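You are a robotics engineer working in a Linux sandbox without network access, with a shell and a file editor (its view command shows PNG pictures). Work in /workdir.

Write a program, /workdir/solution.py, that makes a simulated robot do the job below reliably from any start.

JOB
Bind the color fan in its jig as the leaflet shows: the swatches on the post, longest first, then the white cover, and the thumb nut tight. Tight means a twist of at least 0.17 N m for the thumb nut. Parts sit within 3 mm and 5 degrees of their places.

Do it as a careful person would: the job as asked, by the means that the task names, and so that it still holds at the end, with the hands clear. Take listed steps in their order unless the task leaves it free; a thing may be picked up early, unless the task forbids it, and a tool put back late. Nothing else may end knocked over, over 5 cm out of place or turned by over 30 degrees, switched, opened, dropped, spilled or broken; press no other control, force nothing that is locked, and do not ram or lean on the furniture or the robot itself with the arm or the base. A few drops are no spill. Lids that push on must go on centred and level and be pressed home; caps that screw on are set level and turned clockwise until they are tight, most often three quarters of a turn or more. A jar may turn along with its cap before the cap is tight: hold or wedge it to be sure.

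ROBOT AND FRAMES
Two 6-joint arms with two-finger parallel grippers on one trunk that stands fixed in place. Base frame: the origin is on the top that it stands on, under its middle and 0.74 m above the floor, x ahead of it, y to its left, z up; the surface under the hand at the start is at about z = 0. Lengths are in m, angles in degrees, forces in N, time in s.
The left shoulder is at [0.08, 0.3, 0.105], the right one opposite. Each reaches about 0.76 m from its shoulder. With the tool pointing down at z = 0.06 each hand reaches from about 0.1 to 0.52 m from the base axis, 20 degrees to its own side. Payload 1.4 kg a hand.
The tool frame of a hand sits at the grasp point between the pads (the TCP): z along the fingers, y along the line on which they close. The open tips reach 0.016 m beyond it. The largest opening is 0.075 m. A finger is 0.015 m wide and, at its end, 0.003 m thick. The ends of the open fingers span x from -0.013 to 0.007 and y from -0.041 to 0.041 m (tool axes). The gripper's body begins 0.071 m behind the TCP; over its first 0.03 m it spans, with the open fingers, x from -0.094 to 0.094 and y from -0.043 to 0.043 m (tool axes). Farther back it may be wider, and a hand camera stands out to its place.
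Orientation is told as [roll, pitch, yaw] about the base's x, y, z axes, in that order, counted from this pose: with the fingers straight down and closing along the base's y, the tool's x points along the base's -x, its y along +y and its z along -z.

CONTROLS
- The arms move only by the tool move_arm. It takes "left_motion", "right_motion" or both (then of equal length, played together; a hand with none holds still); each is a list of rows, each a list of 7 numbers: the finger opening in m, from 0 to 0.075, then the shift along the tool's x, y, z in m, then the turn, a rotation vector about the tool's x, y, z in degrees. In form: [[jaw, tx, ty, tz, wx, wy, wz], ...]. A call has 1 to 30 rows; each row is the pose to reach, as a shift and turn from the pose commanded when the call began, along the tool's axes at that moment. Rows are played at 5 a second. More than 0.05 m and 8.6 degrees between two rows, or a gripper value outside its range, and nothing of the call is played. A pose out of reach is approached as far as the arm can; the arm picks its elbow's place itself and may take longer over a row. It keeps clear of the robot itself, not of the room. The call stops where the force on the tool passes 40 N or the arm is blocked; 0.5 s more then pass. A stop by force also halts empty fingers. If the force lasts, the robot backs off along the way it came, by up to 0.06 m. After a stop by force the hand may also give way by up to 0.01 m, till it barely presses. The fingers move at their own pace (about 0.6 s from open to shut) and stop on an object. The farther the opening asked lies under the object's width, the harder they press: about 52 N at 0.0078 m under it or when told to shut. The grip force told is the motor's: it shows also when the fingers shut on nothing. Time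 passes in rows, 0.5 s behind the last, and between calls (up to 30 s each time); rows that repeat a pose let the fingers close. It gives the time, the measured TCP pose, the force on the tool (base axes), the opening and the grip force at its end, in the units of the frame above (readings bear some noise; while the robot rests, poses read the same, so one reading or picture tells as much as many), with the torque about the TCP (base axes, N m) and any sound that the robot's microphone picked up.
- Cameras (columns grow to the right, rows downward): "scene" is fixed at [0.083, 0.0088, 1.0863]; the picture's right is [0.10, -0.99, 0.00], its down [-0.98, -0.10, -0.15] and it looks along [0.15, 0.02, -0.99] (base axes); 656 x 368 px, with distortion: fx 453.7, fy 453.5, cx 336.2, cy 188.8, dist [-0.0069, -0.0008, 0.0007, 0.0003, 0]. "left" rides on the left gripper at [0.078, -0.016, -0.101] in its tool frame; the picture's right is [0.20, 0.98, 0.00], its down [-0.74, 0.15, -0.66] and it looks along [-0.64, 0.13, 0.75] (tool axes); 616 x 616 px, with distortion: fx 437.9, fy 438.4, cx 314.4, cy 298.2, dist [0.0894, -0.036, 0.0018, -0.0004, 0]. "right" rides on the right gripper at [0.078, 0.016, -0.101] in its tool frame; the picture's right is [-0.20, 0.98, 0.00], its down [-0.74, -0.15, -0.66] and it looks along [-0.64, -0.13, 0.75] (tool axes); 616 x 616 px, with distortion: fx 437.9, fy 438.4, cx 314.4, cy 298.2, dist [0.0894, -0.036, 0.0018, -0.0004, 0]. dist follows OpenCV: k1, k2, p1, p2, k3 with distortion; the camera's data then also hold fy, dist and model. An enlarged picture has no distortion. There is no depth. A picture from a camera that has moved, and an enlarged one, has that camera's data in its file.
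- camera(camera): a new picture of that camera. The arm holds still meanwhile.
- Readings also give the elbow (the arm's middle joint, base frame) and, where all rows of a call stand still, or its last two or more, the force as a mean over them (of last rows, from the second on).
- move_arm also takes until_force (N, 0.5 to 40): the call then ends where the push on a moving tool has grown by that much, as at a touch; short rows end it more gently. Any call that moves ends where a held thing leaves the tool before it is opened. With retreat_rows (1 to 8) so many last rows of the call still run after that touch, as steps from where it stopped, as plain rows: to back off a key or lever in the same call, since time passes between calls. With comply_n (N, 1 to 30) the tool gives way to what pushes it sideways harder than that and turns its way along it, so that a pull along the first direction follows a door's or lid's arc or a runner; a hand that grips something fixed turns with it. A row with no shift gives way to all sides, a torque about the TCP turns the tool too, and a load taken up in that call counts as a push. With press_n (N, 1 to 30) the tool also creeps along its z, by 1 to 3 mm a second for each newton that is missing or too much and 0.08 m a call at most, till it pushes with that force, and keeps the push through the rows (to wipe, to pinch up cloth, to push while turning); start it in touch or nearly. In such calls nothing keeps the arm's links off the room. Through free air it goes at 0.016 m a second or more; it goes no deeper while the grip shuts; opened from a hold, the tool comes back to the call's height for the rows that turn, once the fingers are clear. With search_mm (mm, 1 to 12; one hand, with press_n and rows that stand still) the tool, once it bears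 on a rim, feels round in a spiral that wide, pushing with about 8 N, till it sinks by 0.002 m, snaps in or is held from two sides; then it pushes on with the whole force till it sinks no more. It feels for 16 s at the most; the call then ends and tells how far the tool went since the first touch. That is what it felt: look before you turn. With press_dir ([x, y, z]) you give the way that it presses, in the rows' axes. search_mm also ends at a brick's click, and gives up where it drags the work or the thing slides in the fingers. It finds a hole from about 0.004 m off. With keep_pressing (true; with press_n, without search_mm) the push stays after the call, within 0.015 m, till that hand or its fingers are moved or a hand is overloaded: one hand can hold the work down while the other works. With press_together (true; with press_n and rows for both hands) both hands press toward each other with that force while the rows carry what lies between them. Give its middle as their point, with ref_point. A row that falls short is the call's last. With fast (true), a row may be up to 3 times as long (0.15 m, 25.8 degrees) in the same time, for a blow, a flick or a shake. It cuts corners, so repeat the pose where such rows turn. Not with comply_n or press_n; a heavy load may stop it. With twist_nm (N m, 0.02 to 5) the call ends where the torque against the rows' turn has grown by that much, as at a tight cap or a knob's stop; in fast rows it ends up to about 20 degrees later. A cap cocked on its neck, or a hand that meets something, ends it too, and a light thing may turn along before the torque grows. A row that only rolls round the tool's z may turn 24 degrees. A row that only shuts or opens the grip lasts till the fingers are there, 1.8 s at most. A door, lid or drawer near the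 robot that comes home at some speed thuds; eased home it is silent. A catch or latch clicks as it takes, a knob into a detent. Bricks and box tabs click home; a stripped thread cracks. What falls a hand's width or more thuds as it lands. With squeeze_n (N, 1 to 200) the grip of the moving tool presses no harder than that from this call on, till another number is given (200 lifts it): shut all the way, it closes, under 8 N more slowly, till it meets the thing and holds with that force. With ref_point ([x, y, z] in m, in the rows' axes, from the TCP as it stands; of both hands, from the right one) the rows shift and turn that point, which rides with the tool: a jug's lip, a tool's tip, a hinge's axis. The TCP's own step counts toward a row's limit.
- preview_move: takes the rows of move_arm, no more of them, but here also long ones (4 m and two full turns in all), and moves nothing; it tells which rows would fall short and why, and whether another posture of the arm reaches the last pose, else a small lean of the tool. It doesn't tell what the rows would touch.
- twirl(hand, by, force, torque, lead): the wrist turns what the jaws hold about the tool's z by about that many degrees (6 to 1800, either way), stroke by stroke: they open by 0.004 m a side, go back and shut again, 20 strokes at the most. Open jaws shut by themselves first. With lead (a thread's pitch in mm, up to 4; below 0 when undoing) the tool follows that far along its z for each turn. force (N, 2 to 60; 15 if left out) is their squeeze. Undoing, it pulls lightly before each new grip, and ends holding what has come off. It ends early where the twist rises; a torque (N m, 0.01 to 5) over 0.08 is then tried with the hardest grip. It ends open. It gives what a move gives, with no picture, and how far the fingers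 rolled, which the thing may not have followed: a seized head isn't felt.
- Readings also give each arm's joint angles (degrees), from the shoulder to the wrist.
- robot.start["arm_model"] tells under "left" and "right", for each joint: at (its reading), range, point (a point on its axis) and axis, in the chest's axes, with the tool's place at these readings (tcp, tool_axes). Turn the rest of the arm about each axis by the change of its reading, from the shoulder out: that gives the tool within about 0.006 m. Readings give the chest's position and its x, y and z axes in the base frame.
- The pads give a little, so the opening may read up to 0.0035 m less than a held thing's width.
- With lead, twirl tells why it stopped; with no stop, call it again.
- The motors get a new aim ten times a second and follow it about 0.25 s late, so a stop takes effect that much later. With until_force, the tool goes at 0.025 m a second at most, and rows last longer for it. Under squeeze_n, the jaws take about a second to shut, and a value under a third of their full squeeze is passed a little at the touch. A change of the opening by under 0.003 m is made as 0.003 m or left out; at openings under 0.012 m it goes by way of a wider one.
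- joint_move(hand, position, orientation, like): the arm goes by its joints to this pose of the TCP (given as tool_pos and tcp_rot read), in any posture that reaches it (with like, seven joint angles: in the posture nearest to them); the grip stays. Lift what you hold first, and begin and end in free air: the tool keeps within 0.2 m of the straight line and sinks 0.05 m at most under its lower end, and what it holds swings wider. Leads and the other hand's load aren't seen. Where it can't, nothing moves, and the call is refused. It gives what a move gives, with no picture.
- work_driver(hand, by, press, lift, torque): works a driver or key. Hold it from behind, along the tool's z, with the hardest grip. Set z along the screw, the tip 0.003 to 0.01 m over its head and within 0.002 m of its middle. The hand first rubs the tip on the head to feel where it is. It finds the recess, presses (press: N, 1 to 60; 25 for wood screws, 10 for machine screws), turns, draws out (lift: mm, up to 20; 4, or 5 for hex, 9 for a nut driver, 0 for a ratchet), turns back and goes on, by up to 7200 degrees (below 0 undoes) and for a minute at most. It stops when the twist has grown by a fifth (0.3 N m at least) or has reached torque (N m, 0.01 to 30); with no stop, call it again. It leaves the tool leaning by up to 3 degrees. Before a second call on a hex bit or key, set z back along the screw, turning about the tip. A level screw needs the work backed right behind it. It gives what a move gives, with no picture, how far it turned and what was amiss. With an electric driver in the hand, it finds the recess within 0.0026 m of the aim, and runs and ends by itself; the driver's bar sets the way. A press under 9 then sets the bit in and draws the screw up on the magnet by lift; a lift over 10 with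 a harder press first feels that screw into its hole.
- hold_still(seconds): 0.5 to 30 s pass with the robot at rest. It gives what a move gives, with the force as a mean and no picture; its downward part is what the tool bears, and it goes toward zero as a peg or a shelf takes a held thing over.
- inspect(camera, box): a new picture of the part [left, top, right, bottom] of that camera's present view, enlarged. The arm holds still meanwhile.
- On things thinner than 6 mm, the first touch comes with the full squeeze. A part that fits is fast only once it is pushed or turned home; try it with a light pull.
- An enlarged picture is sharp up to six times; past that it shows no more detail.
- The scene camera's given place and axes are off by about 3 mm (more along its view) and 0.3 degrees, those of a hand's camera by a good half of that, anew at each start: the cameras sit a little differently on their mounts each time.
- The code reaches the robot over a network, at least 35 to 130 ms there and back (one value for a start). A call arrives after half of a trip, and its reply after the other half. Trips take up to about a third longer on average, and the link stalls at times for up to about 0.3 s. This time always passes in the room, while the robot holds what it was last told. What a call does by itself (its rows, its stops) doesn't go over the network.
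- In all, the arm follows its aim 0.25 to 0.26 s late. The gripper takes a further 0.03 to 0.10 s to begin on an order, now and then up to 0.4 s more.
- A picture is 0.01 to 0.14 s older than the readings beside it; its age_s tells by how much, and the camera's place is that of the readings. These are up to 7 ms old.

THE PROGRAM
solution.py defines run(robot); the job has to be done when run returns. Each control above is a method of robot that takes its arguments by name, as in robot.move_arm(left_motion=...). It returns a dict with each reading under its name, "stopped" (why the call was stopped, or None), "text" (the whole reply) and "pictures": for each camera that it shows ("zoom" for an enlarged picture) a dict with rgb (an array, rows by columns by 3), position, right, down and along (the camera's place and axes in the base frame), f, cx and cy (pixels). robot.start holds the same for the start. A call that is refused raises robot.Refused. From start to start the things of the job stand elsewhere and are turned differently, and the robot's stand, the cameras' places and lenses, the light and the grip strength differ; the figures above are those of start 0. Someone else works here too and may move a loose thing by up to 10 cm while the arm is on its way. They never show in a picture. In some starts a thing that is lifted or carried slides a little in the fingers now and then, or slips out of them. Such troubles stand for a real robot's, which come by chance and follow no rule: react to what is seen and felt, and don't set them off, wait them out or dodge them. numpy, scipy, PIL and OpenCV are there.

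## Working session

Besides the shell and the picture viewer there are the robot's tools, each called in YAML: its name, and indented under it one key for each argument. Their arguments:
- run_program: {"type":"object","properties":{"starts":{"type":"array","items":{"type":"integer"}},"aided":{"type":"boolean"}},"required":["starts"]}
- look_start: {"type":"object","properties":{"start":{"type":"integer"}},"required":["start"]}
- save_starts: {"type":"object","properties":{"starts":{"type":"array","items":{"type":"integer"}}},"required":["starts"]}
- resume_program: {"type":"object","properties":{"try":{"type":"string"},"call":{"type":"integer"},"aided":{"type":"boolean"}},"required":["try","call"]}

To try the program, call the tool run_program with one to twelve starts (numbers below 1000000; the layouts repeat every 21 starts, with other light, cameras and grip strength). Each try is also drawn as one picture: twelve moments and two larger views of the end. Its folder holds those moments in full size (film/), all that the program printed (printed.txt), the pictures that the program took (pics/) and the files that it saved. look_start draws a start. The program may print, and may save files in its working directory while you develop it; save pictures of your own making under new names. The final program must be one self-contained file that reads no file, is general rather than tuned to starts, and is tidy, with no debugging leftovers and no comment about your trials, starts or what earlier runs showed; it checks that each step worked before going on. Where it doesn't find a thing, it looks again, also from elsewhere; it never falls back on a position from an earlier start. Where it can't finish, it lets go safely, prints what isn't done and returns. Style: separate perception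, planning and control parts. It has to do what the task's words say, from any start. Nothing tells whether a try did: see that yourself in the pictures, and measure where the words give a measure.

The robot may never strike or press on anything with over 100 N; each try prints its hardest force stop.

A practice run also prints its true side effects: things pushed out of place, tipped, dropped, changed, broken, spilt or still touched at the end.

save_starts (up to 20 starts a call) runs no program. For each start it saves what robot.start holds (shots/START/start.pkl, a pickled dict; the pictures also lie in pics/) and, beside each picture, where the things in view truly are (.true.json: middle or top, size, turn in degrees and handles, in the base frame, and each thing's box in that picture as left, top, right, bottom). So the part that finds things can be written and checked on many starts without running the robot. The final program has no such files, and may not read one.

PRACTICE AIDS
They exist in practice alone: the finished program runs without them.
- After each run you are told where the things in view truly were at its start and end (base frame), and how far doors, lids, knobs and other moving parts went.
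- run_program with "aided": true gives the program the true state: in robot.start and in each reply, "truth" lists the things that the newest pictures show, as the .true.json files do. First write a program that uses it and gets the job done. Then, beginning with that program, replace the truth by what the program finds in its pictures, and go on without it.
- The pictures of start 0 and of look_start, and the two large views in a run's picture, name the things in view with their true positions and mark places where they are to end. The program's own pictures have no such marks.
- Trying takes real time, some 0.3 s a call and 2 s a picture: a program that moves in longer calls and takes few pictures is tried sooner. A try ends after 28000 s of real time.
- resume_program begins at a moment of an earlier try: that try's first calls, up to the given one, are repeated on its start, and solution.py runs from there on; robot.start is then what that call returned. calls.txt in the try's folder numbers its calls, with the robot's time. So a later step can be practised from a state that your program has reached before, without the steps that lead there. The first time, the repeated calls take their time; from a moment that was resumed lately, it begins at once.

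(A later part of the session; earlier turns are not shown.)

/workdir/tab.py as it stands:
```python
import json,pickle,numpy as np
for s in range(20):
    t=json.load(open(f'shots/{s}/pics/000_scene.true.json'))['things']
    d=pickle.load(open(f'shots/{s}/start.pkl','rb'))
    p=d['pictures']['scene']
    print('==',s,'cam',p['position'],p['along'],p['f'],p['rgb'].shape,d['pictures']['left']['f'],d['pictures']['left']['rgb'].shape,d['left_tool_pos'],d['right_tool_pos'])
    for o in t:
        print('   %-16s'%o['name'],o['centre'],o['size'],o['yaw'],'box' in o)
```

View /workdir/m0.png

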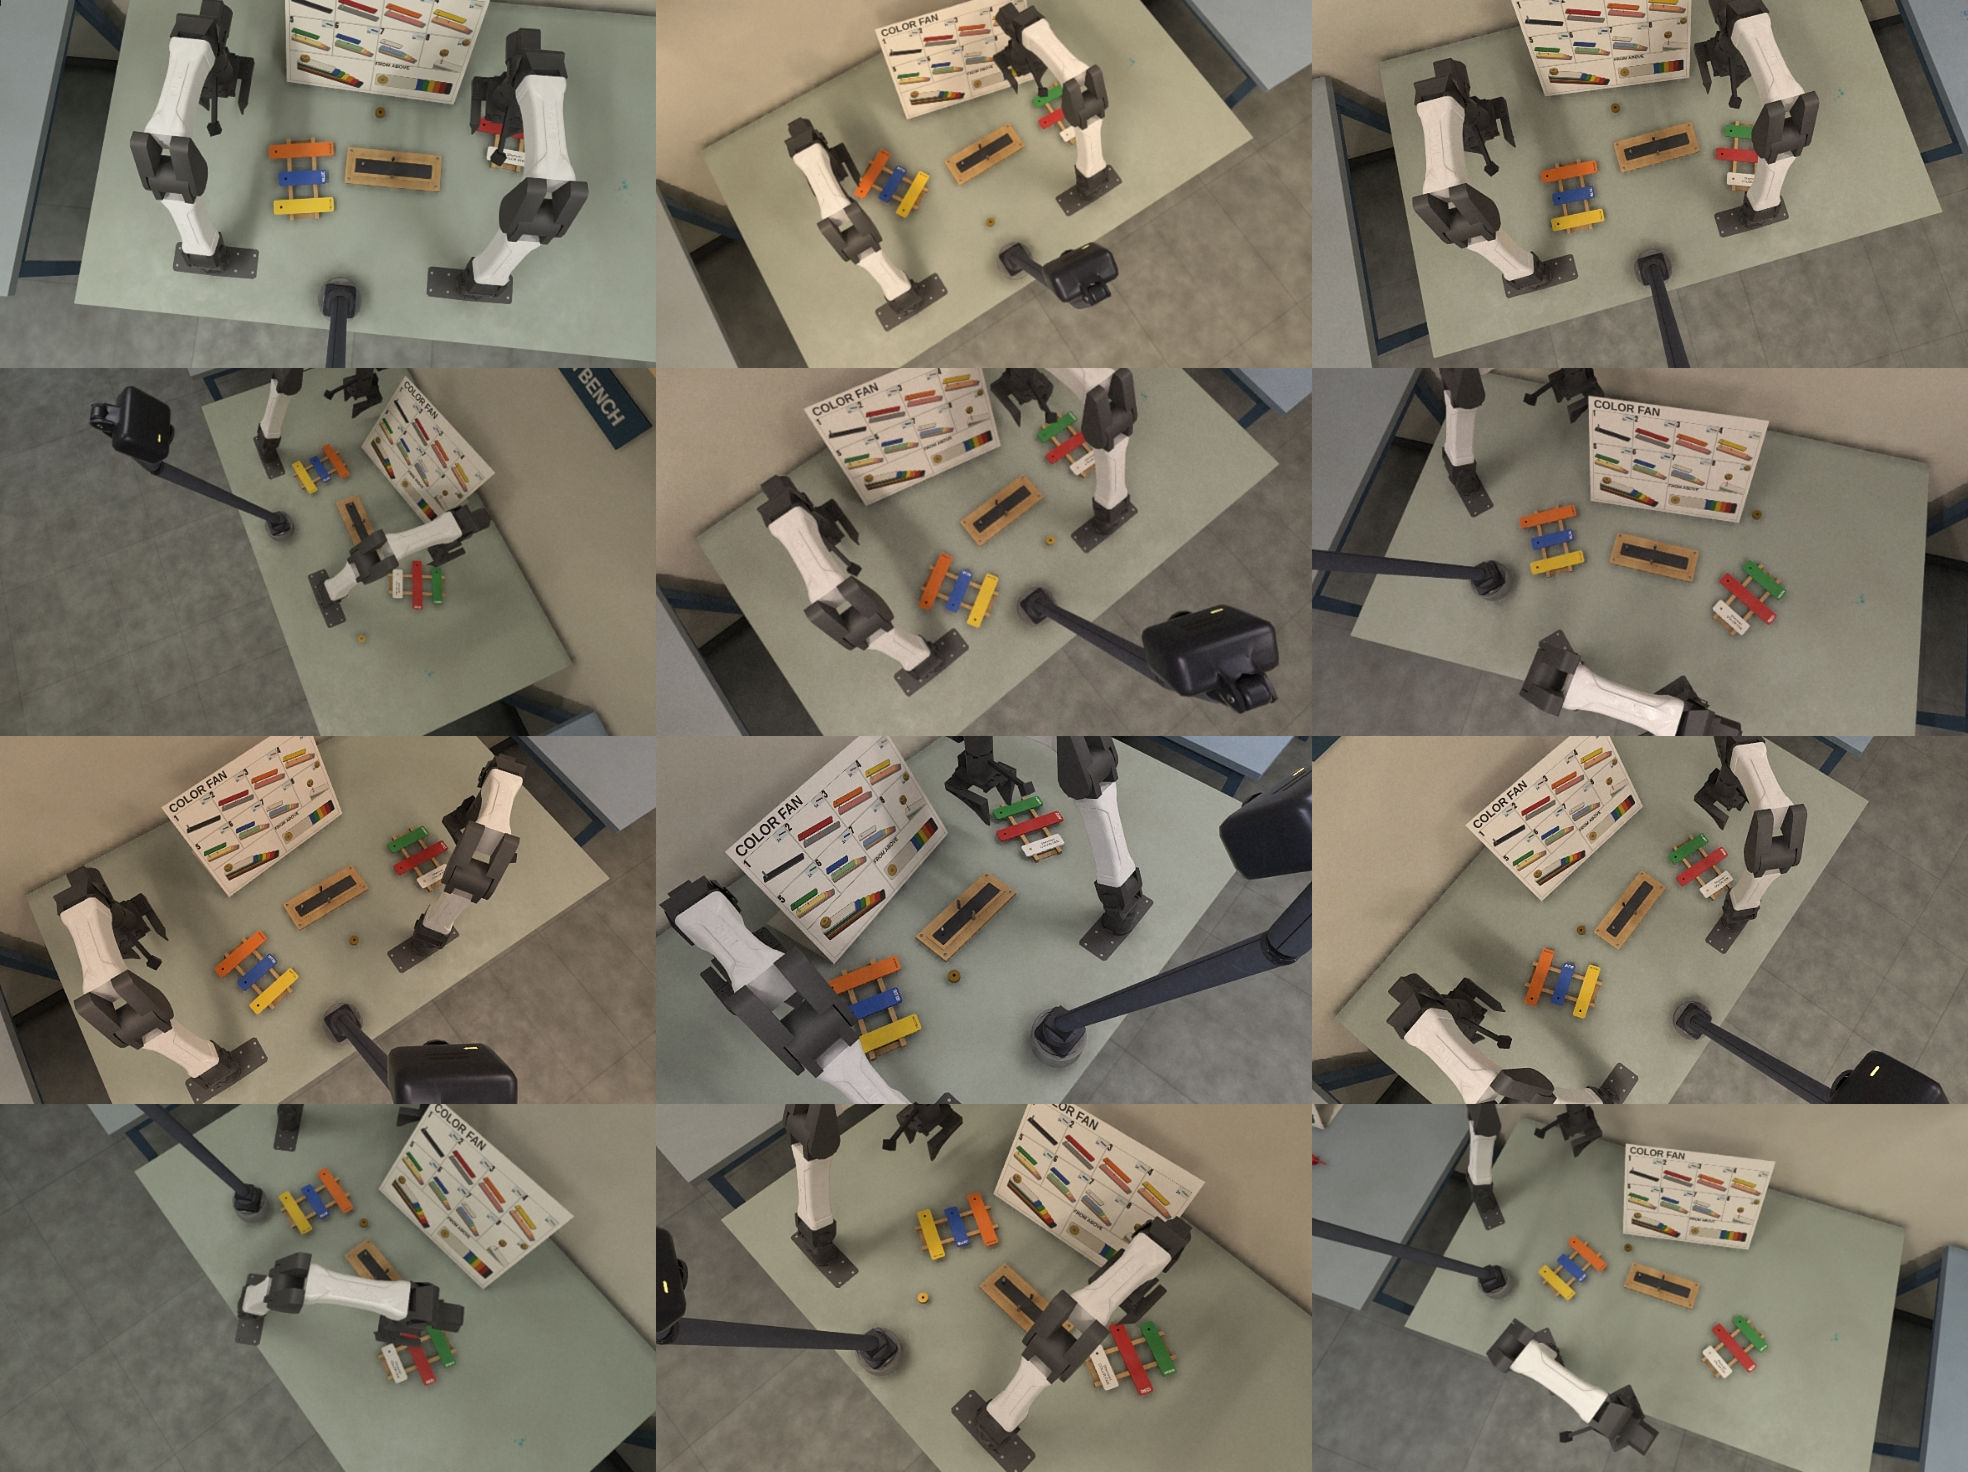

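```bash
cd /workdir; python3 tab.py > tab.txt; tail -n +130 tab.txt | grep -v -E "green|yellow|orange|front|drying"
cat > solution.py <<'E'
import numpy as np, json
from PIL import Image
def proj(p, X):
    d=np.array(X)-np.array(p['position'])
    z=d@p['along']
    return p['cx']+p['f']*(d@p['right'])/z, p['cy']+p['f']*(d@p['down'])/z
def run(robot):
    print(robot.start.keys())
    print(robot.start['truth'])
    p=robot.start['pictures']['scene']
    T=robot.start['truth']
    things=T['things'] if isinstance(T,dict) and 'things' in T else T
    for t in things:
        if t['name'] in('fan leaflet','fan back cover','thumb nut','blue swatch'):
            u,v=proj(p,t['centre'])
            h={'fan leaflet':100,'fan back cover':55,'thumb nut':30,'blue swatch':55}[t['name']]
            r=robot.inspect(camera='scene',box=[max(0,int(u-h)),max(0,int(v-h*0.7)),int(u+h),int(v+h*0.7)])
            print(r['text'])
            z=r['pictures']['zoom']
            print({a:(b if a!='rgb' else b.shape) for a,b in z.items()})
E
```

```text
   fan leaflet      [0.604, -0.069, 0.133] [0.42, 0.193, 0.265] -83.0 True
== 11 cam [ 0.2636 -0.561   1.1319] [ 0.1331  0.272  -0.9531] 370.1 (368, 656, 3) 437.9 (616, 616, 3) [0.398, 0.2968, 0.1239] [0.167, -0.5384, 0.1242]
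   red swatch       [0.578, -0.51, 0.014] [0.17, 0.034, 0.004] -77.0 True
   blue swatch      [0.236, -0.057, 0.014] [0.114, 0.034, 0.004] -69.0 True
   thumb nut        [0.429, -0.07, 0.008] [0.025, 0.025, 0.015] -70.0 True
   fan leaflet      [0.665, -0.05, 0.133] [0.42, 0.193, 0.265] -34.0 True
== 12 cam [-0.1277 -0.0271  1.3633] [ 0.2659 -0.0298 -0.9635] 503.6 (368, 656, 3) 437.9 (616, 616, 3) [0.3968, 0.297, 0.1179] [0.3955, -0.2967, 0.1222]
   red swatch       [0.247, -0.358, 0.014] [0.17, 0.034, 0.004] -81.0 True
   blue swatch      [0.256, 0.127, 0.014] [0.114, 0.034, 0.004] -82.0 True
   thumb nut        [0.386, 0.018, 0.008] [0.025, 0.025, 0.015] -57.0 True
   fan leaflet      [0.563, -0.118, 0.133] [0.42, 0.193, 0.265] -89.0 True
   fan back cover   [0.268, -0.1, 0.028] [0.184, 0.034, 0.036] -90.0 True
== 13 cam [-0.2338  0.3212  0.7906] [ 0.507  -0.4738 -0.72  ] 478.6 (368, 656, 3) 437.9 (616, 616, 3) [0.3966, 0.297, 0.1052] [0.3986, -0.2967, 0.1218]
   red swatch       [0.337, -0.355, 0.014] [0.17, 0.034, 0.004] -103.0 True
   blue swatch      [0.277, 0.169, 0.014] [0.114, 0.034, 0.004] -99.0 True
   thumb nut        [0.423, -0.241, 0.008] [0.025, 0.025, 0.015] -114.0 True
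   fan back cover   [0.318, -0.1, 0.028] [0.184, 0.034, 0.036] -90.0 True
   fan leaflet      [0.602, -0.148, 0.133] [0.42, 0.193, 0.265] -77.0 True
== 14 cam [0.0975 0.1527 1.044 ] [ 0.1114 -0.2451 -0.9631] 443.4 (368, 656, 3) 437.9 (616, 616, 3) [0.3984, 0.2973, 0.1137] [0.3979, -0.2968, 0.1203]
   red swatch       [0.349, -0.381, 0.014] [0.17, 0.034, 0.004] -108.0 True
   blue swatch      [0.355, 0.125, 0.014] [0.114, 0.034, 0.004] -120.0 True
   thumb nut        [0.165, -0.204, 0.008] [0.025, 0.025, 0.015] -27.0 True
   fan back cover   [0.318, -0.1, 0.028] [0.184, 0.034, 0.036] -90.0 True
   fan leaflet      [0.608, -0.126, 0.133] [0.42, 0.193, 0.265] -93.0 True
== 15 cam [-0.1472  0.2139  1.3532] [ 0.2522 -0.2992 -0.9202] 503.6 (368, 656, 3) 437.9 (616, 616, 3) [0.3948, 0.2972, 0.1148] [0.1911, -0.5277, 0.1208]
   red swatch       [0.24, -0.419, 0.014] [0.17, 0.034, 0.004] -96.0 True
   blue swatch      [0.243, 0.084, 0.014] [0.114, 0.034, 0.004] -85.0 True
   thumb nut        [0.42, -0.126, 0.008] [0.025, 0.025, 0.015] -72.0 True
   fan back cover   [0.318, -0.15, 0.028] [0.184, 0.034, 0.036] -90.0 True
== 16 cam [-0.5814  1.3251  1.5929] [ 0.382  -0.654  -0.6529] 503.6 (368, 656, 3) 437.9 (616, 616, 3) [0.3971, 0.2965, 0.1132] [0.2013, -0.5187, 0.1203]
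   red swatch       [0.251, -0.411, 0.014] [0.17, 0.034, 0.004] -102.0 True
   blue swatch      [0.385, 0.128, 0.014] [0.114, 0.034, 0.004] -85.0 True
   thumb nut        [0.175, -0.147, 0.008] [0.025, 0.025, 0.015] -32.0 True
   fan back cover   [0.268, -0.15, 0.028] [0.184, 0.034, 0.036] -90.0 True
   fan leaflet      [0.496, -0.189, 0.133] [0.42, 0.193, 0.265] -94.0 True
== 17 cam [-0.1174  0.2574  0.8604] [ 0.4302 -0.4124 -0.8031] 503.6 (368, 656, 3) 437.9 (616, 616, 3) [0.3965, 0.2971, 0.114] [0.3974, -0.2973, 0.1214]
   red swatch       [0.323, -0.363, 0.014] [0.17, 0.034, 0.004] -84.0 True
   blue swatch      [0.407, 0.154, 0.014] [0.114, 0.034, 0.004] -123.0 True
   thumb nut        [0.393, -0.246, 0.008] [0.025, 0.025, 0.015] -73.0 True
   fan leaflet      [0.571, -0.214, 0.133] [0.42, 0.193, 0.265] -82.0 True
   fan back cover   [0.318, -0.1, 0.028] [0.184, 0.034, 0.036] -90.0 True
== 18 cam [ 0.1603 -0.4163  1.1621] [ 0.1279  0.1379 -0.9822] 361.3 (368, 656, 3) 437.9 (616, 616, 3) [0.3979, 0.2973, 0.1128] [0.1871, -0.6282, 0.1194]
   red swatch       [0.657, -0.455, 0.014] [0.17, 0.034, 0.004] -36.0 True
   blue swatch      [0.199, -0.101, 0.014] [0.114, 0.034, 0.004] -26.0 True
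   thumb nut        [0.315, -0.159, 0.008] [0.025, 0.025, 0.015] 64.0 True
   fan leaflet      [0.662, -0.058, 0.133] [0.42, 0.193, 0.265] -59.0 True
== 19 cam [ 0.103  -0.2888  1.0513] [ 0.099   0.1725 -0.98  ] 335.1 (368, 656, 3) 437.9 (616, 616, 3) [0.3984, 0.2969, 0.1182] [0.3983, -0.297, 0.1252]
   red swatch       [0.342, -0.428, 0.014] [0.17, 0.034, 0.004] -71.0 True
   blue swatch      [0.244, 0.129, 0.014] [0.114, 0.034, 0.004] -96.0 True
   thumb nut        [0.25, -0.157, 0.008] [0.025, 0.025, 0.015] -53.0 True
   fan back cover   [0.318, -0.15, 0.028] [0.184, 0.034, 0.036] -90.0 True
   fan leaflet      [0.589, -0.076, 0.133] [0.42, 0.193, 0.265] -76.0 True
```

run_program:
  starts: [5]
  aided: true

```text
start 5: the program ran to its end; ended at 0 s after 4 calls; force stops 0; side effects: none; picture: runs/003_start5/film.png
truly, at the start (base frame, m): red swatch middle [0.549, -0.39, 0.014], turned -75.0 degrees; orange swatch middle [0.21, 0.087, 0.014], turned -17.0 degrees; yellow swatch middle [0.17, -0.043, 0.014], turned -17.0 degrees; green swatch middle [0.615, -0.372, 0.014], turned -75.0 degrees; blue swatch middle [0.19, 0.022, 0.014], turned -17.0 degrees; fan front cover middle [0.484, -0.407, 0.014], turned -75.0 degrees; thumb nut middle [0.709, -0.21, 0.008], turned 130.0 degrees; fan leaflet middle [0.558, 0.007, 0.133], turned -41.0 degrees; drying rest middle [0.19, 0.022, 0.006], turned -17.0 degrees; drying rest middle [0.549, -0.39, 0.006], turned -75.0 degrees; fan back cover middle [0.402, -0.164, 0.028], turned -45.0 degrees
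truly, at the end (base frame, m): red swatch middle [0.549, -0.39, 0.014], turned -75.0 degrees; orange swatch middle [0.21, 0.087, 0.014], turned -17.0 degrees; yellow swatch middle [0.17, -0.043, 0.014], turned -17.0 degrees; green swatch middle [0.615, -0.372, 0.014], turned -75.0 degrees; blue swatch middle [0.19, 0.022, 0.014], turned -17.0 degrees; fan front cover middle [0.484, -0.407, 0.014], turned -75.0 degrees; thumb nut middle [0.709, -0.21, 0.008], turned 130.0 degrees; fan leaflet middle [0.558, 0.007, 0.133], turned -41.0 degrees; drying rest middle [0.19, 0.022, 0.006], turned -17.0 degrees; drying rest middle [0.549, -0.39, 0.006], turned -75.0 degrees; fan back cover middle [0.402, -0.164, 0.028], turned -45.0 degrees
yellow swatch', 'centre': [0.17, -0.043, 0.014], 'size': [0.142, 0.034, 0.004], 'yaw': -17.0, 'tilt': 0, 'foot_top_z': [0.012, 0.016]}, {'name': 'green swatch', 'centre': [0.615, -0.372, 0.014], 'size': [0.128, 0.034, 0.004], 'yaw': -75.0, 'tilt': 0, 'foot_top_z': [0.012, 0.016]}, {'name': 'blue swatch', 'centre': [0.19, 0.022, 0.014], 'size': [0.114, 0.034, 0.004], 'yaw': -17.0, 'tilt': 0, 'foot_top_z': [0.012, 0.016]}, {'name': 'fan front cover', 'centre': [0.484, -0.407, 0.014], 'size': [0.1, 0.034, 0.004], 'yaw': -75.0, 'tilt': 0, 'foot_top_z': [0.012, 0.016]}, {'name': 'thumb nut', 'centre': [0.709, -0.21, 0.008], 'size': [0.025, 0.025, 0.015], 'yaw': 130.0, 'tilt': 0, 'foot_top_z': [0.0, 0.015]}, {'name': 'fan leaflet', 'centre': [0.558, 0.007, 0.133], 'size': [0.42, 0.193, 0.265], 'yaw': -41.0, 'tilt': 0, 'foot_top_z': [0.0, 0.265]}, {'name': 'drying rest', 'centre': [0.19, 0.022, 0.006], 'size': [0.07, 0.2, 0.012], 'yaw': -17.0, 'tilt': 0, 'foot_top_z': [0.0, 0.012]}, {'name': 'drying rest', 'centre': [0.549, -0.39, 0.006], 'size':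 [0.07, 0.2, 0.012], 'yaw': -75.0, 'tilt': 0, 'foot_top_z': [0.0, 0.012]}, {'name': 'fan back cover', 'centre': [0.402, -0.164, 0.028], 'size': [0.184, 0.034, 0.036], 'yaw': -45.0, 'tilt': 0, 'foot_top_z': [0.01, 0.046]}]
4.83 times; it has an f, cx and cy of its own
{'position': array([ 0.2199, -0.4189,  1.075 ]), 'right': array([ 0.8511, -0.525 ,  0.    ]), 'down': array([-0.5037, -0.8166, -0.2818]), 'along': array([ 0.1479,  0.2398, -0.9595]), 'f': 1988.9, 'cx': 788.6, 'cy': 270.4, 'age_s': 0.08, 'rgb': (373, 656, 3)}
8.87 times; it has an f, cx and cy of its own
{'position': array([ 0.2199, -0.4189,  1.075 ]), 'right': array([ 0.8511, -0.525 ,  0.    ]), 'down': array([-0.5037, -0.8166, -0.2818]), 'along': array([ 0.1479,  0.2398, -0.9595]), 'f': 3648.9, 'cx': -646.6, 'cy': 558.0, 'age_s': 0.103, 'rgb': (373, 656, 3)}
2.65 times; it has an f, cx and cy of its own
{'position': array([ 0.2199, -0.4189,  1.075 ]), 'right': array([ 0.8511, -0.525 ,  0.    ]), 'down': array([-0.5037, -0.8166, -0.2818]), 'along': array([ 0.1479,  0.2398, -0.9595]), 'f': 1092.3, 'cx': 262.1, 'cy': 449.5, 'age_s': 0.06, 'rgb': (373, 656, 3)}
4.84 times; it has an f, cx and cy of its own
{'position': array([ 0.2199, -0.4189,  1.075 ]), 'right': array([ 0.8511, -0.525 ,  0.    ]), 'down': array([-0.5037, -0.8166, -0.2818]), 'along': array([ 0.1479,  0.2398, -0.9595]), 'f': 1993.2, 'cx': 290.1, 'cy': 197.6, 'age_s': 0.084, 'rgb': (373, 656, 3)}
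```

```bash
cd /workdir; ls -R runs/003_start5; cat runs/003_start5/calls.txt; grep -E "==|back" tab.txt | cut -c1-80; python3 - <<'E'
from PIL import Image
import glob
fs=sorted(glob.glob('/workdir/runs/003_start5/pics/*zoom*.png'))
print(fs)
W=Image.new('RGB',(656*2,373*2))
for i,f in enumerate(fs): W.paste(Image.open(f),((i%2)*656,(i//2)*373))
W.save('/workdir/m2.png')
E
```

```text
runs/003_start5:
calls.txt
film
film.png
pics
printed.txt
solution.py

runs/003_start5/film:
00_0s.png
01_0s.png
02_0s.png
03_0s.png
04_0s.png
05_0s.png
06_0s.png
07_0s.png
08_0s.png
09_0s.png
10_0s.png
11_0s.png

runs/003_start5/pics:
000_left.json
000_left.png
000_right.json
000_right.png
000_scene.json
000_scene.png
001_zoom.json
001_zoom.png
002_zoom.json
002_zoom.png
003_zoom.json
003_zoom.png
004_zoom.json
004_zoom.png
1 0.1 s inspect
2 0.2 s inspect
3 0.2 s inspect
4 0.3 s inspect
== 0 cam [0.083  0.0088 1.0863] [ 0.1542  0.0156 -0.9879] 453.7 (368, 656, 3) 43
   fan back cover   [0.318, -0.1, 0.028] [0.184, 0.034, 0.036] -90.0 True
== 1 cam [-0.1217  0.1544  1.4197] [ 0.2267 -0.1432 -0.9634] 503.6 (368, 656, 3)
   fan back cover   [0.318, -0.1, 0.028] [0.184, 0.034, 0.036] -90.0 True
== 2 cam [ 0.0724 -0.0055  1.0218] [ 0.1334 -0.0375 -0.9904] 368.3 (368, 656, 3)
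   fan back cover   [0.318, -0.1, 0.028] [0.184, 0.034, 0.036] -90.0 True
== 3 cam [ 0.0459 -0.4227  1.0946] [ 0.0932  0.2251 -0.9699] 313.9 (368, 656, 3)
   fan back cover   [0.268, -0.1, 0.028] [0.184, 0.034, 0.036] -90.0 True
== 4 cam [0.0064 0.1417 1.0347] [ 0.1637 -0.1304 -0.9779] 385.7 (368, 656, 3) 43
   fan back cover   [0.268, -0.1, 0.028] [0.184, 0.034, 0.036] -90.0 True
== 5 cam [ 0.2199 -0.4189  1.075 ] [ 0.1479  0.2398 -0.9595] 411.5 (368, 656, 3)
   fan back cover   [0.402, -0.164, 0.028] [0.184, 0.034, 0.036] -45.0 True
== 6 cam [-0.0536  0.0488  1.0364] [ 0.2616 -0.1655 -0.9509] 394.0 (368, 656, 3)
   fan back cover   [0.318, -0.15, 0.028] [0.184, 0.034, 0.036] -90.0 True
== 7 cam [-0.1079  0.3133  0.9062] [ 0.3496 -0.4015 -0.8465] 494.7 (368, 656, 3)
   fan back cover   [0.318, -0.1, 0.028] [0.184, 0.034, 0.036] -90.0 True
== 8 cam [0.1187 0.0443 1.043 ] [ 0.1256 -0.1727 -0.9769] 372.2 (368, 656, 3) 43
   fan back cover   [0.318, -0.15, 0.028] [0.184, 0.034, 0.036] -90.0 True
== 9 cam [ 0.3149 -0.4533  1.0239] [-0.0312  0.2276 -0.9733] 374.4 (368, 656, 3)
   fan back cover   [0.402, -0.164, 0.028] [0.184, 0.034, 0.036] -45.0 True
== 10 cam [-0.0066 -0.3674  1.0422] [ 0.2596  0.2663 -0.9283] 465.3 (368, 656, 3
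   fan back cover   [0.318, -0.15, 0.028] [0.184, 0.034, 0.036] -90.0 True
== 11 cam [ 0.2636 -0.561   1.1319] [ 0.1331  0.272  -0.9531] 370.1 (368, 656, 3
== 12 cam [-0.1277 -0.0271  1.3633] [ 0.2659 -0.0298 -0.9635] 503.6 (368, 656, 3
   fan back cover   [0.268, -0.1, 0.028] [0.184, 0.034, 0.036] -90.0 True
== 13 cam [-0.2338  0.3212  0.7906] [ 0.507  -0.4738 -0.72  ] 478.6 (368, 656, 3
   fan back cover   [0.318, -0.1, 0.028] [0.184, 0.034, 0.036] -90.0 True
== 14 cam [0.0975 0.1527 1.044 ] [ 0.1114 -0.2451 -0.9631] 443.4 (368, 656, 3) 4
   fan back cover   [0.318, -0.1, 0.028] [0.184, 0.034, 0.036] -90.0 True
== 15 cam [-0.1472  0.2139  1.3532] [ 0.2522 -0.2992 -0.9202] 503.6 (368, 656, 3
   fan back cover   [0.318, -0.15, 0.028] [0.184, 0.034, 0.036] -90.0 True
== 16 cam [-0.5814  1.3251  1.5929] [ 0.382  -0.654  -0.6529] 503.6 (368, 656, 3
   fan back cover   [0.268, -0.15, 0.028] [0.184, 0.034, 0.036] -90.0 True
== 17 cam [-0.1174  0.2574  0.8604] [ 0.4302 -0.4124 -0.8031] 503.6 (368, 656, 3
   fan back cover   [0.318, -0.1, 0.028] [0.184, 0.034, 0.036] -90.0 True
== 18 cam [ 0.1603 -0.4163  1.1621] [ 0.1279  0.1379 -0.9822] 361.3 (368, 656, 3
== 19 cam [ 0.103  -0.2888  1.0513] [ 0.099   0.1725 -0.98  ] 335.1 (368, 656, 3
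   fan back cover   [0.318, -0.15, 0.028] [0.184, 0.034, 0.036] -90.0 True
['/workdir/runs/003_start5/pics/001_zoom.png', '/workdir/runs/003_start5/pics/002_zoom.png', '/workdir/runs/003_start5/pics/003_zoom.png', '/workdir/runs/003_start5/pics/004_zoom.png']
```

View /workdir/m2.png

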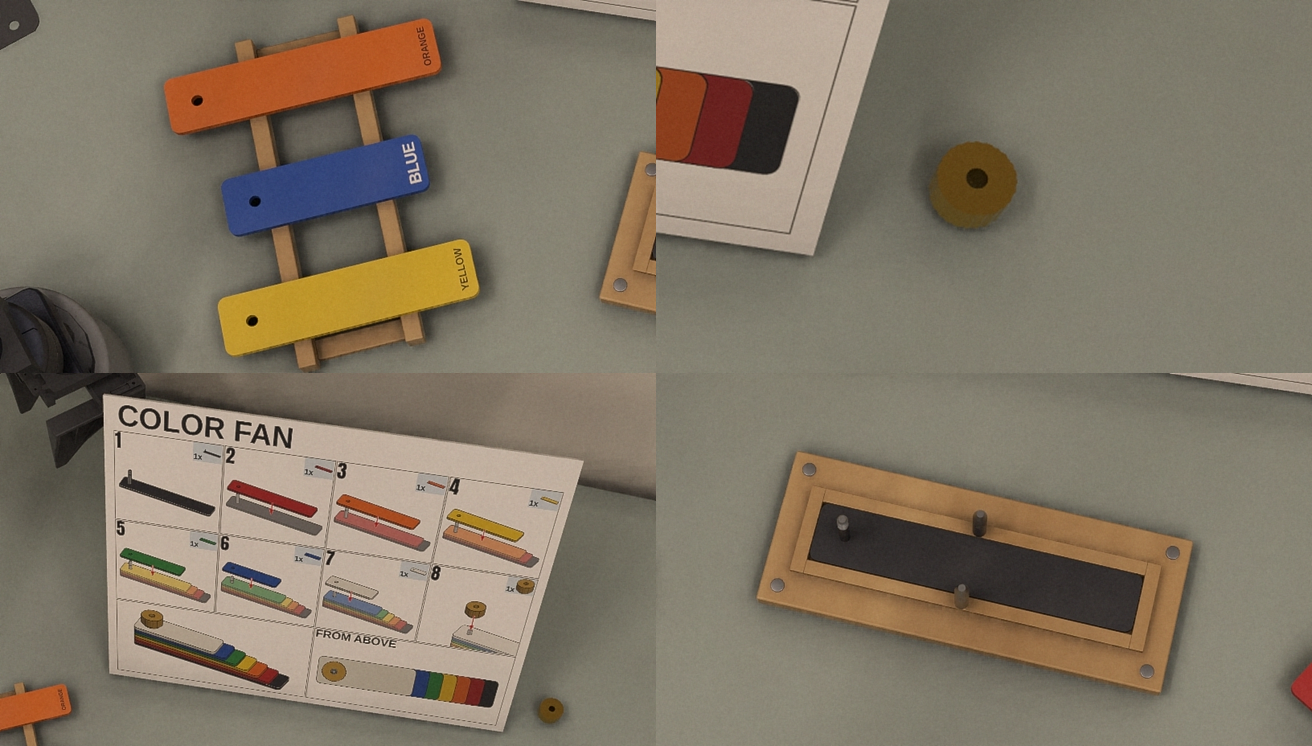

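View /workdir/runs/003_start5/film.png

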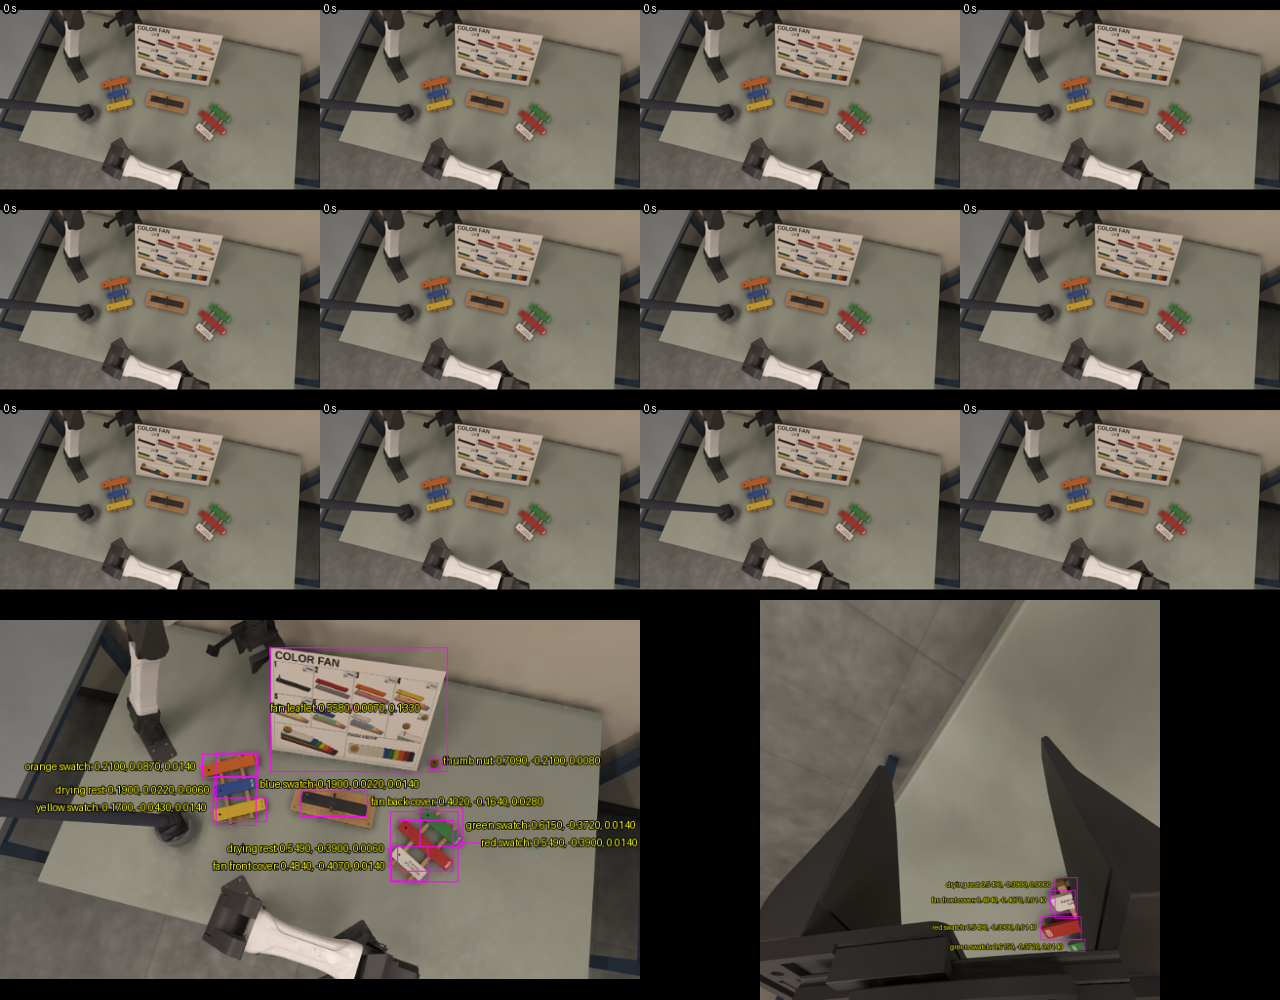

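View /workdir/m1.png

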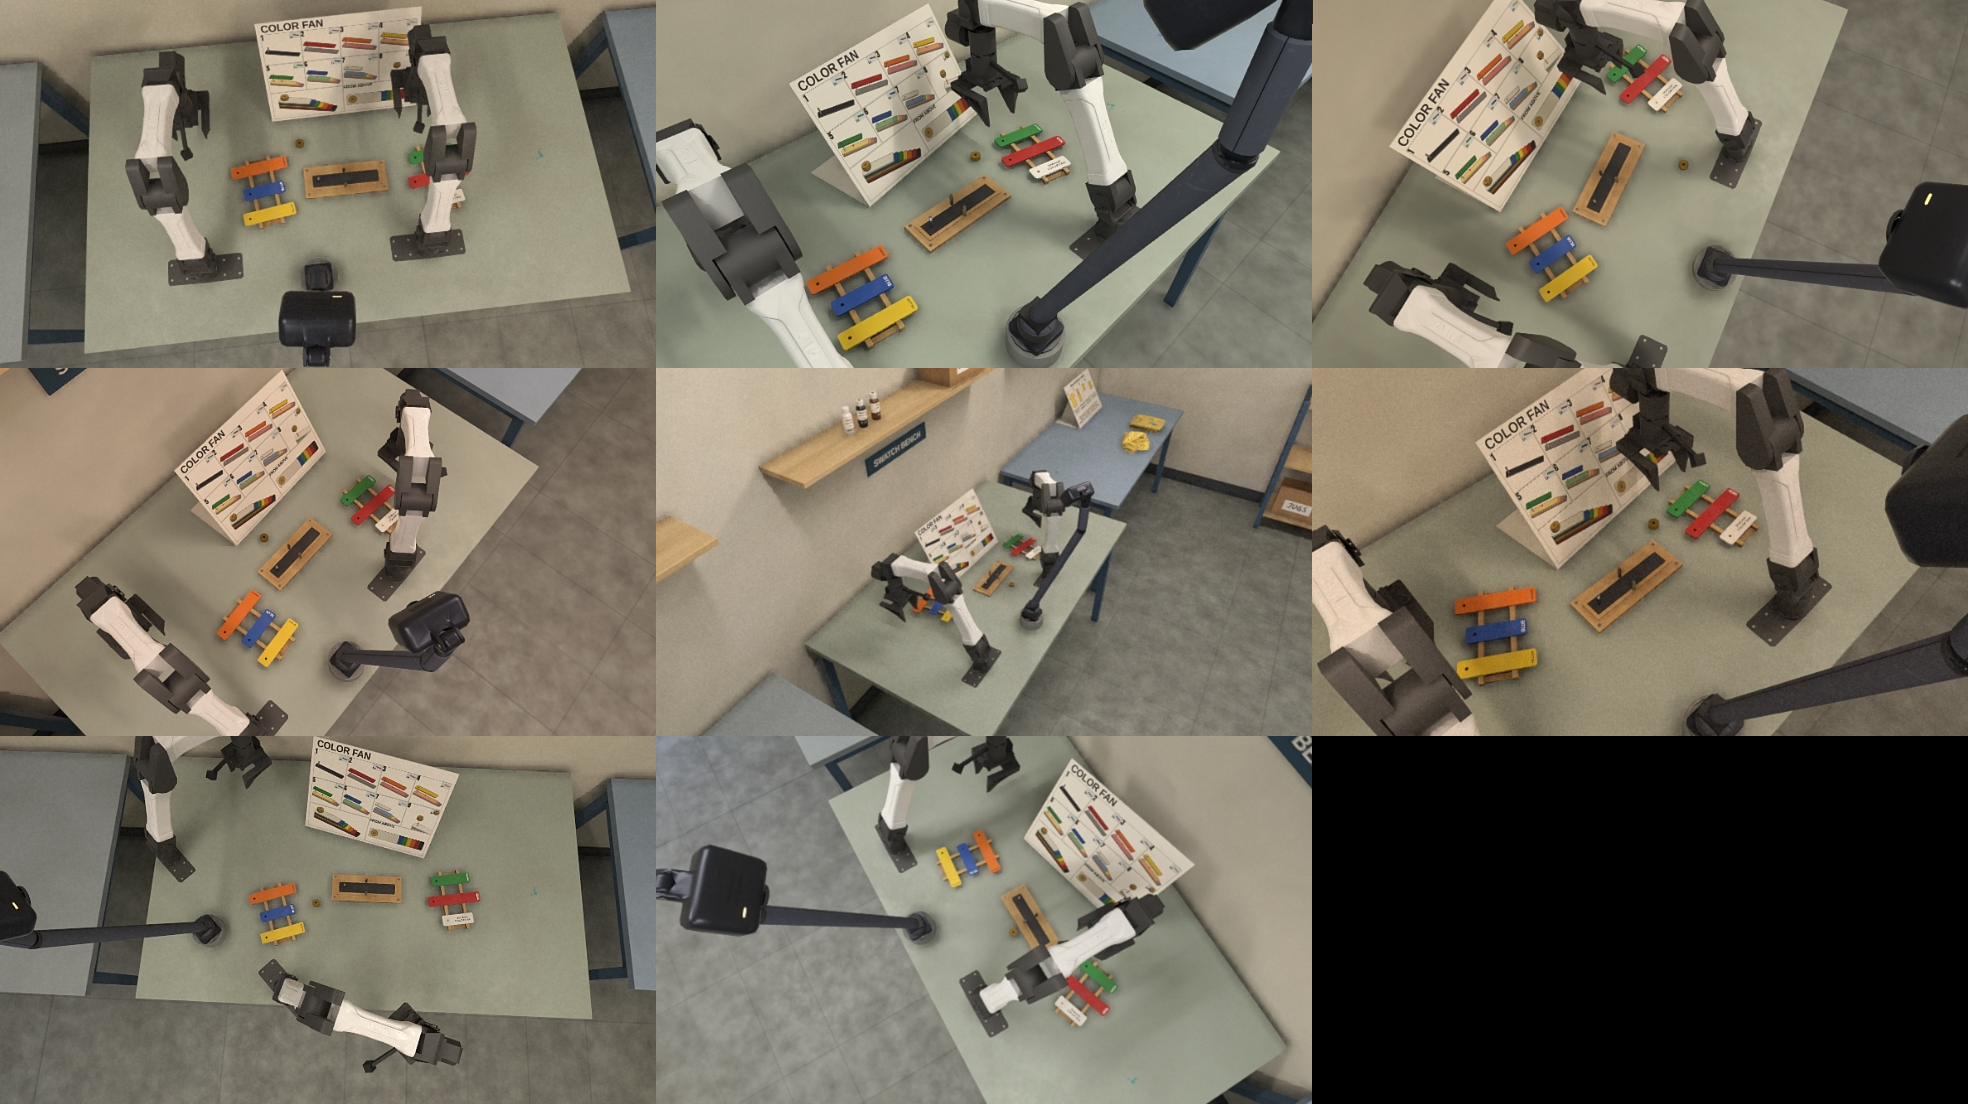

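```bash
cd /workdir; mkdir -p dev; cat > dev/kin.py <<'E'
import numpy as np, pickle, json
from scipy.spatial.transform import Rotation as Rot
from scipy.optimize import least_squares
R0=np.diag([-1.,1,-1])
class Arm:
    def __init__(s,m,chest):
        idx=[0,1,3,4,5,6]
        s.at=np.radians(np.array(m['at'])[idx]); s.rng=np.radians(np.array(m['range'])[idx])
        s.pt=np.array(m['point'])[idx]+chest; s.ax=np.array(m['axis'])[idx]
        s.ax/=np.linalg.norm(s.ax,axis=1)[:,None]
        s.tcp=np.array(m['tcp'])+chest
        u,_,v=np.linalg.svd(np.array(m['tool_axes']).T); s.R=u@v
    def fk(s,q,full=False):
        R=np.eye(3);t=np.zeros(3);pts=[];axs=[]
        for i in range(6):
            pts.append(R@s.pt[i]+t);axs.append(R@s.ax[i])
            Ri=Rot.from_rotvec(s.ax[i]*(q[i]-s.at[i])).as_matrix()
            t=t+R@(s.pt[i]-Ri@s.pt[i]); R=R@Ri
        if full: return R@s.tcp+t,R@s.R,np.array(pts),np.array(axs)
        return R@s.tcp+t,R@s.R
    def ik(s,p,R,q0=None,margin=2):
        lo=s.rng[:,0]+np.radians(margin);hi=s.rng[:,1]-np.radians(margin)
        lo[2]=np.radians(20)
        if q0 is None:
            q0=s.at.copy(); d=p-s.pt[0]; q0[0]=np.arctan2(d[1],d[0])*s.ax[0][2]
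        q=np.clip(q0,lo,hi)
        for it in range(60):
            pp,RR,pts,axs=s.fk(q,True)
            e=np.r_[p-pp,0.2*Rot.from_matrix(R@RR.T).as_rotvec()]
            if np.linalg.norm(e)<1e-4: break
            J=np.r_[np.cross(axs,pp-pts).T,0.2*axs.T]
            dq=np.linalg.solve(J.T@J+1e-4*np.eye(6),J.T@e)
            q=np.clip(q+dq*min(1,0.5/np.abs(dq).max()),lo,hi)
        return q,np.linalg.norm(e)
def load(s):
    d=pickle.load(open(f'/workdir/shots/{s}/start.pkl','rb'))
    return d,{h:Arm(d['arm_model'][h],np.array(d['chest position'])) for h in('left','right')}
def truth(s): return json.load(open(f'/workdir/shots/{s}/pics/000_scene.true.json'))['things']
E
cat > dev/reach.py <<'E'
from kin import *
d,A=load(0)
a=A['right']
p,R,pts,axs=a.fk(np.radians([0,0,90,90,90,0]),True); print(p,R.round(3),pts.round(4),axs.round(3),sep='\n')
for z in (0.02,0.05,0.08,0.12,0.16,0.2):
  out=[]
  for tilt in (-20,-10,0,10,20,30,40,50,60):
    R=Rot.from_euler('y',-tilt,degrees=True).as_matrix()@R0
    ok=[r for r in np.arange(0.05,0.8,0.01) if a.ik(np.array([0.06+r,-0.3,z]),R)[1]<1e-3]
    out.append('%d:%.2f-%.2f'%(tilt,min(ok),max(ok)) if ok else '%d:none'%tilt)
  print(z,' '.join(out))
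for s in range(20):
    T=truth(s); line='%2d '%s
    for o in T:
        n=o['name']; c=np.array(o['centre'][:2])
        if 'rest' in n or 'leaf' in n: continue
        if 'nut' not in n:
            u=np.array([np.cos(np.radians(o['yaw'])),np.sin(np.radians(o['yaw']))]); c=c-u*(o['size'][0]/2-0.04)
        rr=[]
        for y in (0.3,-0.3):
            v=c-[0.06,y]; rr.append((np.linalg.norm(v),(o['yaw']-np.degrees(np.arctan2(v[1],v[0]))+180)%360-180))
        line+=' %s L%.2f/%4d R%.2f/%4d|'%(n.replace('fan ','').replace('thumb ','')[:3],*rr[0],*rr[1]) if n[:3] in('ora','yel','thu') or 'back' in n else ' %s R%.2f/%4d|'%(n.replace('fan ','')[:3],*rr[1]) if n[:3]!='blu' else ''
    print(line)
E
cd dev; python3 reach.py
```

```text
[ 0.28103992 -0.29986818  0.18873815]
[[-1. -0. -0.]
 [-0.  1.  0.]
 [ 0.  0. -1.]]
[[ 0.0601 -0.2999  0.0641]
 [ 0.0801 -0.2999  0.105 ]
 [ 0.08   -0.2999  0.369 ]
 [ 0.3251 -0.2998  0.429 ]
 [ 0.3646 -0.2999  0.355 ]
 [ 0.3251 -0.2999  0.3197]]
[[ 0.  0.  1.]
 [-0.  1.  0.]
 [-0.  1.  0.]
 [-0.  1.  0.]
 [-1. -0.  0.]
 [-0.  0. -1.]]
0.02 -20:0.05-0.34 -10:0.05-0.40 0:0.05-0.46 10:0.05-0.50 20:0.05-0.55 30:0.06-0.59 40:0.11-0.64 50:0.15-0.68 60:0.27-0.71
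0.05 -20:0.05-0.31 -10:0.05-0.38 0:0.05-0.44 10:0.05-0.49 20:0.05-0.54 30:0.05-0.58 40:0.09-0.63 50:0.14-0.67 60:0.18-0.71
0.08 -20:0.05-0.27 -10:0.05-0.35 0:0.05-0.42 10:0.05-0.48 20:0.05-0.52 30:0.05-0.57 40:0.07-0.62 50:0.12-0.66 60:0.17-0.70
0.12 -20:none -10:0.09-0.28 0:0.07-0.38 10:0.06-0.45 20:0.05-0.50 30:0.05-0.55 40:0.05-0.60 50:0.09-0.64 60:0.15-0.69
0.16 -20:none -10:none 0:0.15-0.30 10:0.10-0.41 20:0.08-0.48 30:0.07-0.53 40:0.05-0.58 50:0.05-0.63 60:0.11-0.67
0.2 -20:none -10:none 0:none 10:0.19-0.33 20:0.12-0.43 30:0.09-0.50 40:0.07-0.55 50:0.05-0.60 60:0.05-0.65
 0  red R0.39/ -89| ora L0.31/ -54 R0.54/-140| yel L0.22/ -32 R0.46/-152| gre R0.46/ -87| fro R0.32/ -83| nut L0.53/-146 R0.46/ 139| bac L0.43/ -36 R0.36/-134|
 1  red R0.24/ -84| ora L0.36/ -51 R0.65/-116| yel L0.28/ -32 R0.53/-122| gre R0.31/ -82| fro R0.18/ -72| nut L0.31/ -88 R0.31/ 118| bac L0.43/ -36 R0.36/-134|
 2  red R0.18/-113| ora L0.28/ -70 R0.55/-156| yel L0.16/ -52 R0.51/-170| gre R0.24/-102| fro R0.10/-110| nut L0.51/  43 R0.49/ -30| bac L0.43/ -36 R0.36/-134|
 3  red R0.33/-108| ora L0.24/ -59 R0.56/-148| yel L0.15/ -29 R0.49/-161| gre R0.39/-102| fro R0.25/-105| nut L0.77/  82 R0.18/  68| bac L0.41/ -30 R0.33/-140|
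 4  red R0.24/ -83| ora L0.17/ -24 R0.52/-134| yel L0.18/  21 R0.43/-146| gre R0.31/ -81| fro R0.18/ -70| nut L0.45/   0 R0.16/-152| bac L0.41/ -30 R0.33/-140|
 5  red R0.48/ -69| ora L0.23/  43 R0.41/ -91| yel L0.34/  59 R0.28/ -90| gre R0.55/ -69| fro R0.43/ -61| nut L0.83/ 168 R0.66/ 122| bac L0.53/   9 R0.35/ -74|
 6  red R0.23/ -68| ora L0.27/ -48 R0.52/-142| yel L0.19/ -19 R0.44/-156| gre R0.31/ -69| fro R0.19/ -50| nut L0.46/  50 R0.19/ -81| bac L0.47/ -32 R0.33/-128|
 7  red R0.33/-107| ora L0.35/ -95 R0.59/-170| yel L0.21/ -97 R0.57/ 175| gre R0.39/-101| fro R0.26/-104| nut L0.32/ 165 R0.37/  47| bac L0.43/ -36 R0.36/-134|
 8  red R0.18/ -98| ora L0.35/ -50 R0.59/-125| yel L0.26/ -30 R0.48/-134| gre R0.25/ -91| fro R0.11/ -85| nut L0.46/ -76 R0.44/-160| bac L0.47/ -32 R0.33/-128|
 9  red R0.44/ -56| ora L0.24/   1 R0.44/-119| yel L0.29/  29 R0.32/-130| gre R0.51/ -59| fro R0.41/ -47| nut L0.41/  79 R0.40/ -15| bac L0.53/   9 R0.35/ -74|
10  red R0.36/-105| ora L0.40/ -89 R0.56/-164| yel L0.27/ -87 R0.53/-178| gre R0.42/-100| fro R0.29/-102| nut L0.28/-116 R0.35/ 100| bac L0.47/ -32 R0.33/-128|
11  red R0.53/ -58| ora L0.37/ -16 R0.38/-122| yel L0.37/   5 R0.27/-136| gre R0.60/ -60| fro R0.50/ -51| nut L0.52/ -24 R0.43/-101|
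12  red R0.18/ -76| ora L0.29/ -55 R0.54/-143| yel L0.20/ -31 R0.46/-156| gre R0.25/ -75| fro R0.13/ -54| nut L0.43/ -16 R0.46/-101| bac L0.41/ -30 R0.33/-140|
13  red R0.29/-100| ora L0.31/ -79 R0.57/-158| yel L0.18/ -68 R0.53/-172| gre R0.35/ -95| fro R0.22/ -94| nut L0.65/ -57 R0.37/-123| bac L0.43/ -36 R0.36/-134|
14  red R0.31/-100| ora L0.41/ -94 R0.56/-168| yel L0.28/ -95 R0.55/ 177| gre R0.37/ -95| fro R0.23/ -95| nut L0.51/  51 R0.14/ -69| bac L0.43/ -36 R0.36/-134|
15  red R0.20/ -74| ora L0.30/ -50 R0.49/-144| yel L0.22/ -25 R0.42/-159| gre R0.27/ -73| fro R0.15/ -53| nut L0.56/ -22 R0.40/ -97| bac L0.47/ -32 R0.33/-128|
16  red R0.21/ -83| ora L0.41/ -66 R0.61/-135| yel L0.29/ -54 R0.52/-145| gre R0.28/ -80| fro R0.15/ -67| nut L0.46/  43 R0.19/ -85| bac L0.45/ -27 R0.29/-134|
17  red R0.26/ -79| ora L0.45/-103 R0.62/-169| yel L0.32/-107 R0.60/ 177| gre R0.33/ -78| fro R0.20/ -66| nut L0.64/ -14 R0.34/ -82| bac L0.43/ -36 R0.36/-134|
18  red R0.58/ -23| ora L0.35/  41 R0.31/ -89| yel L0.46/  53 R0.17/ -87| gre R0.62/ -28| fro R0.59/ -15| nut L0.53/ 124 R0.29/  35|
19  red R0.28/ -53| ora L0.29/ -67 R0.53/-156| yel L0.18/ -47 R0.48/-171| gre R0.35/ -57| fro R0.26/ -37| nut L0.49/  14 R0.24/ -89| bac L0.47/ -32 R0.33/-128|
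```

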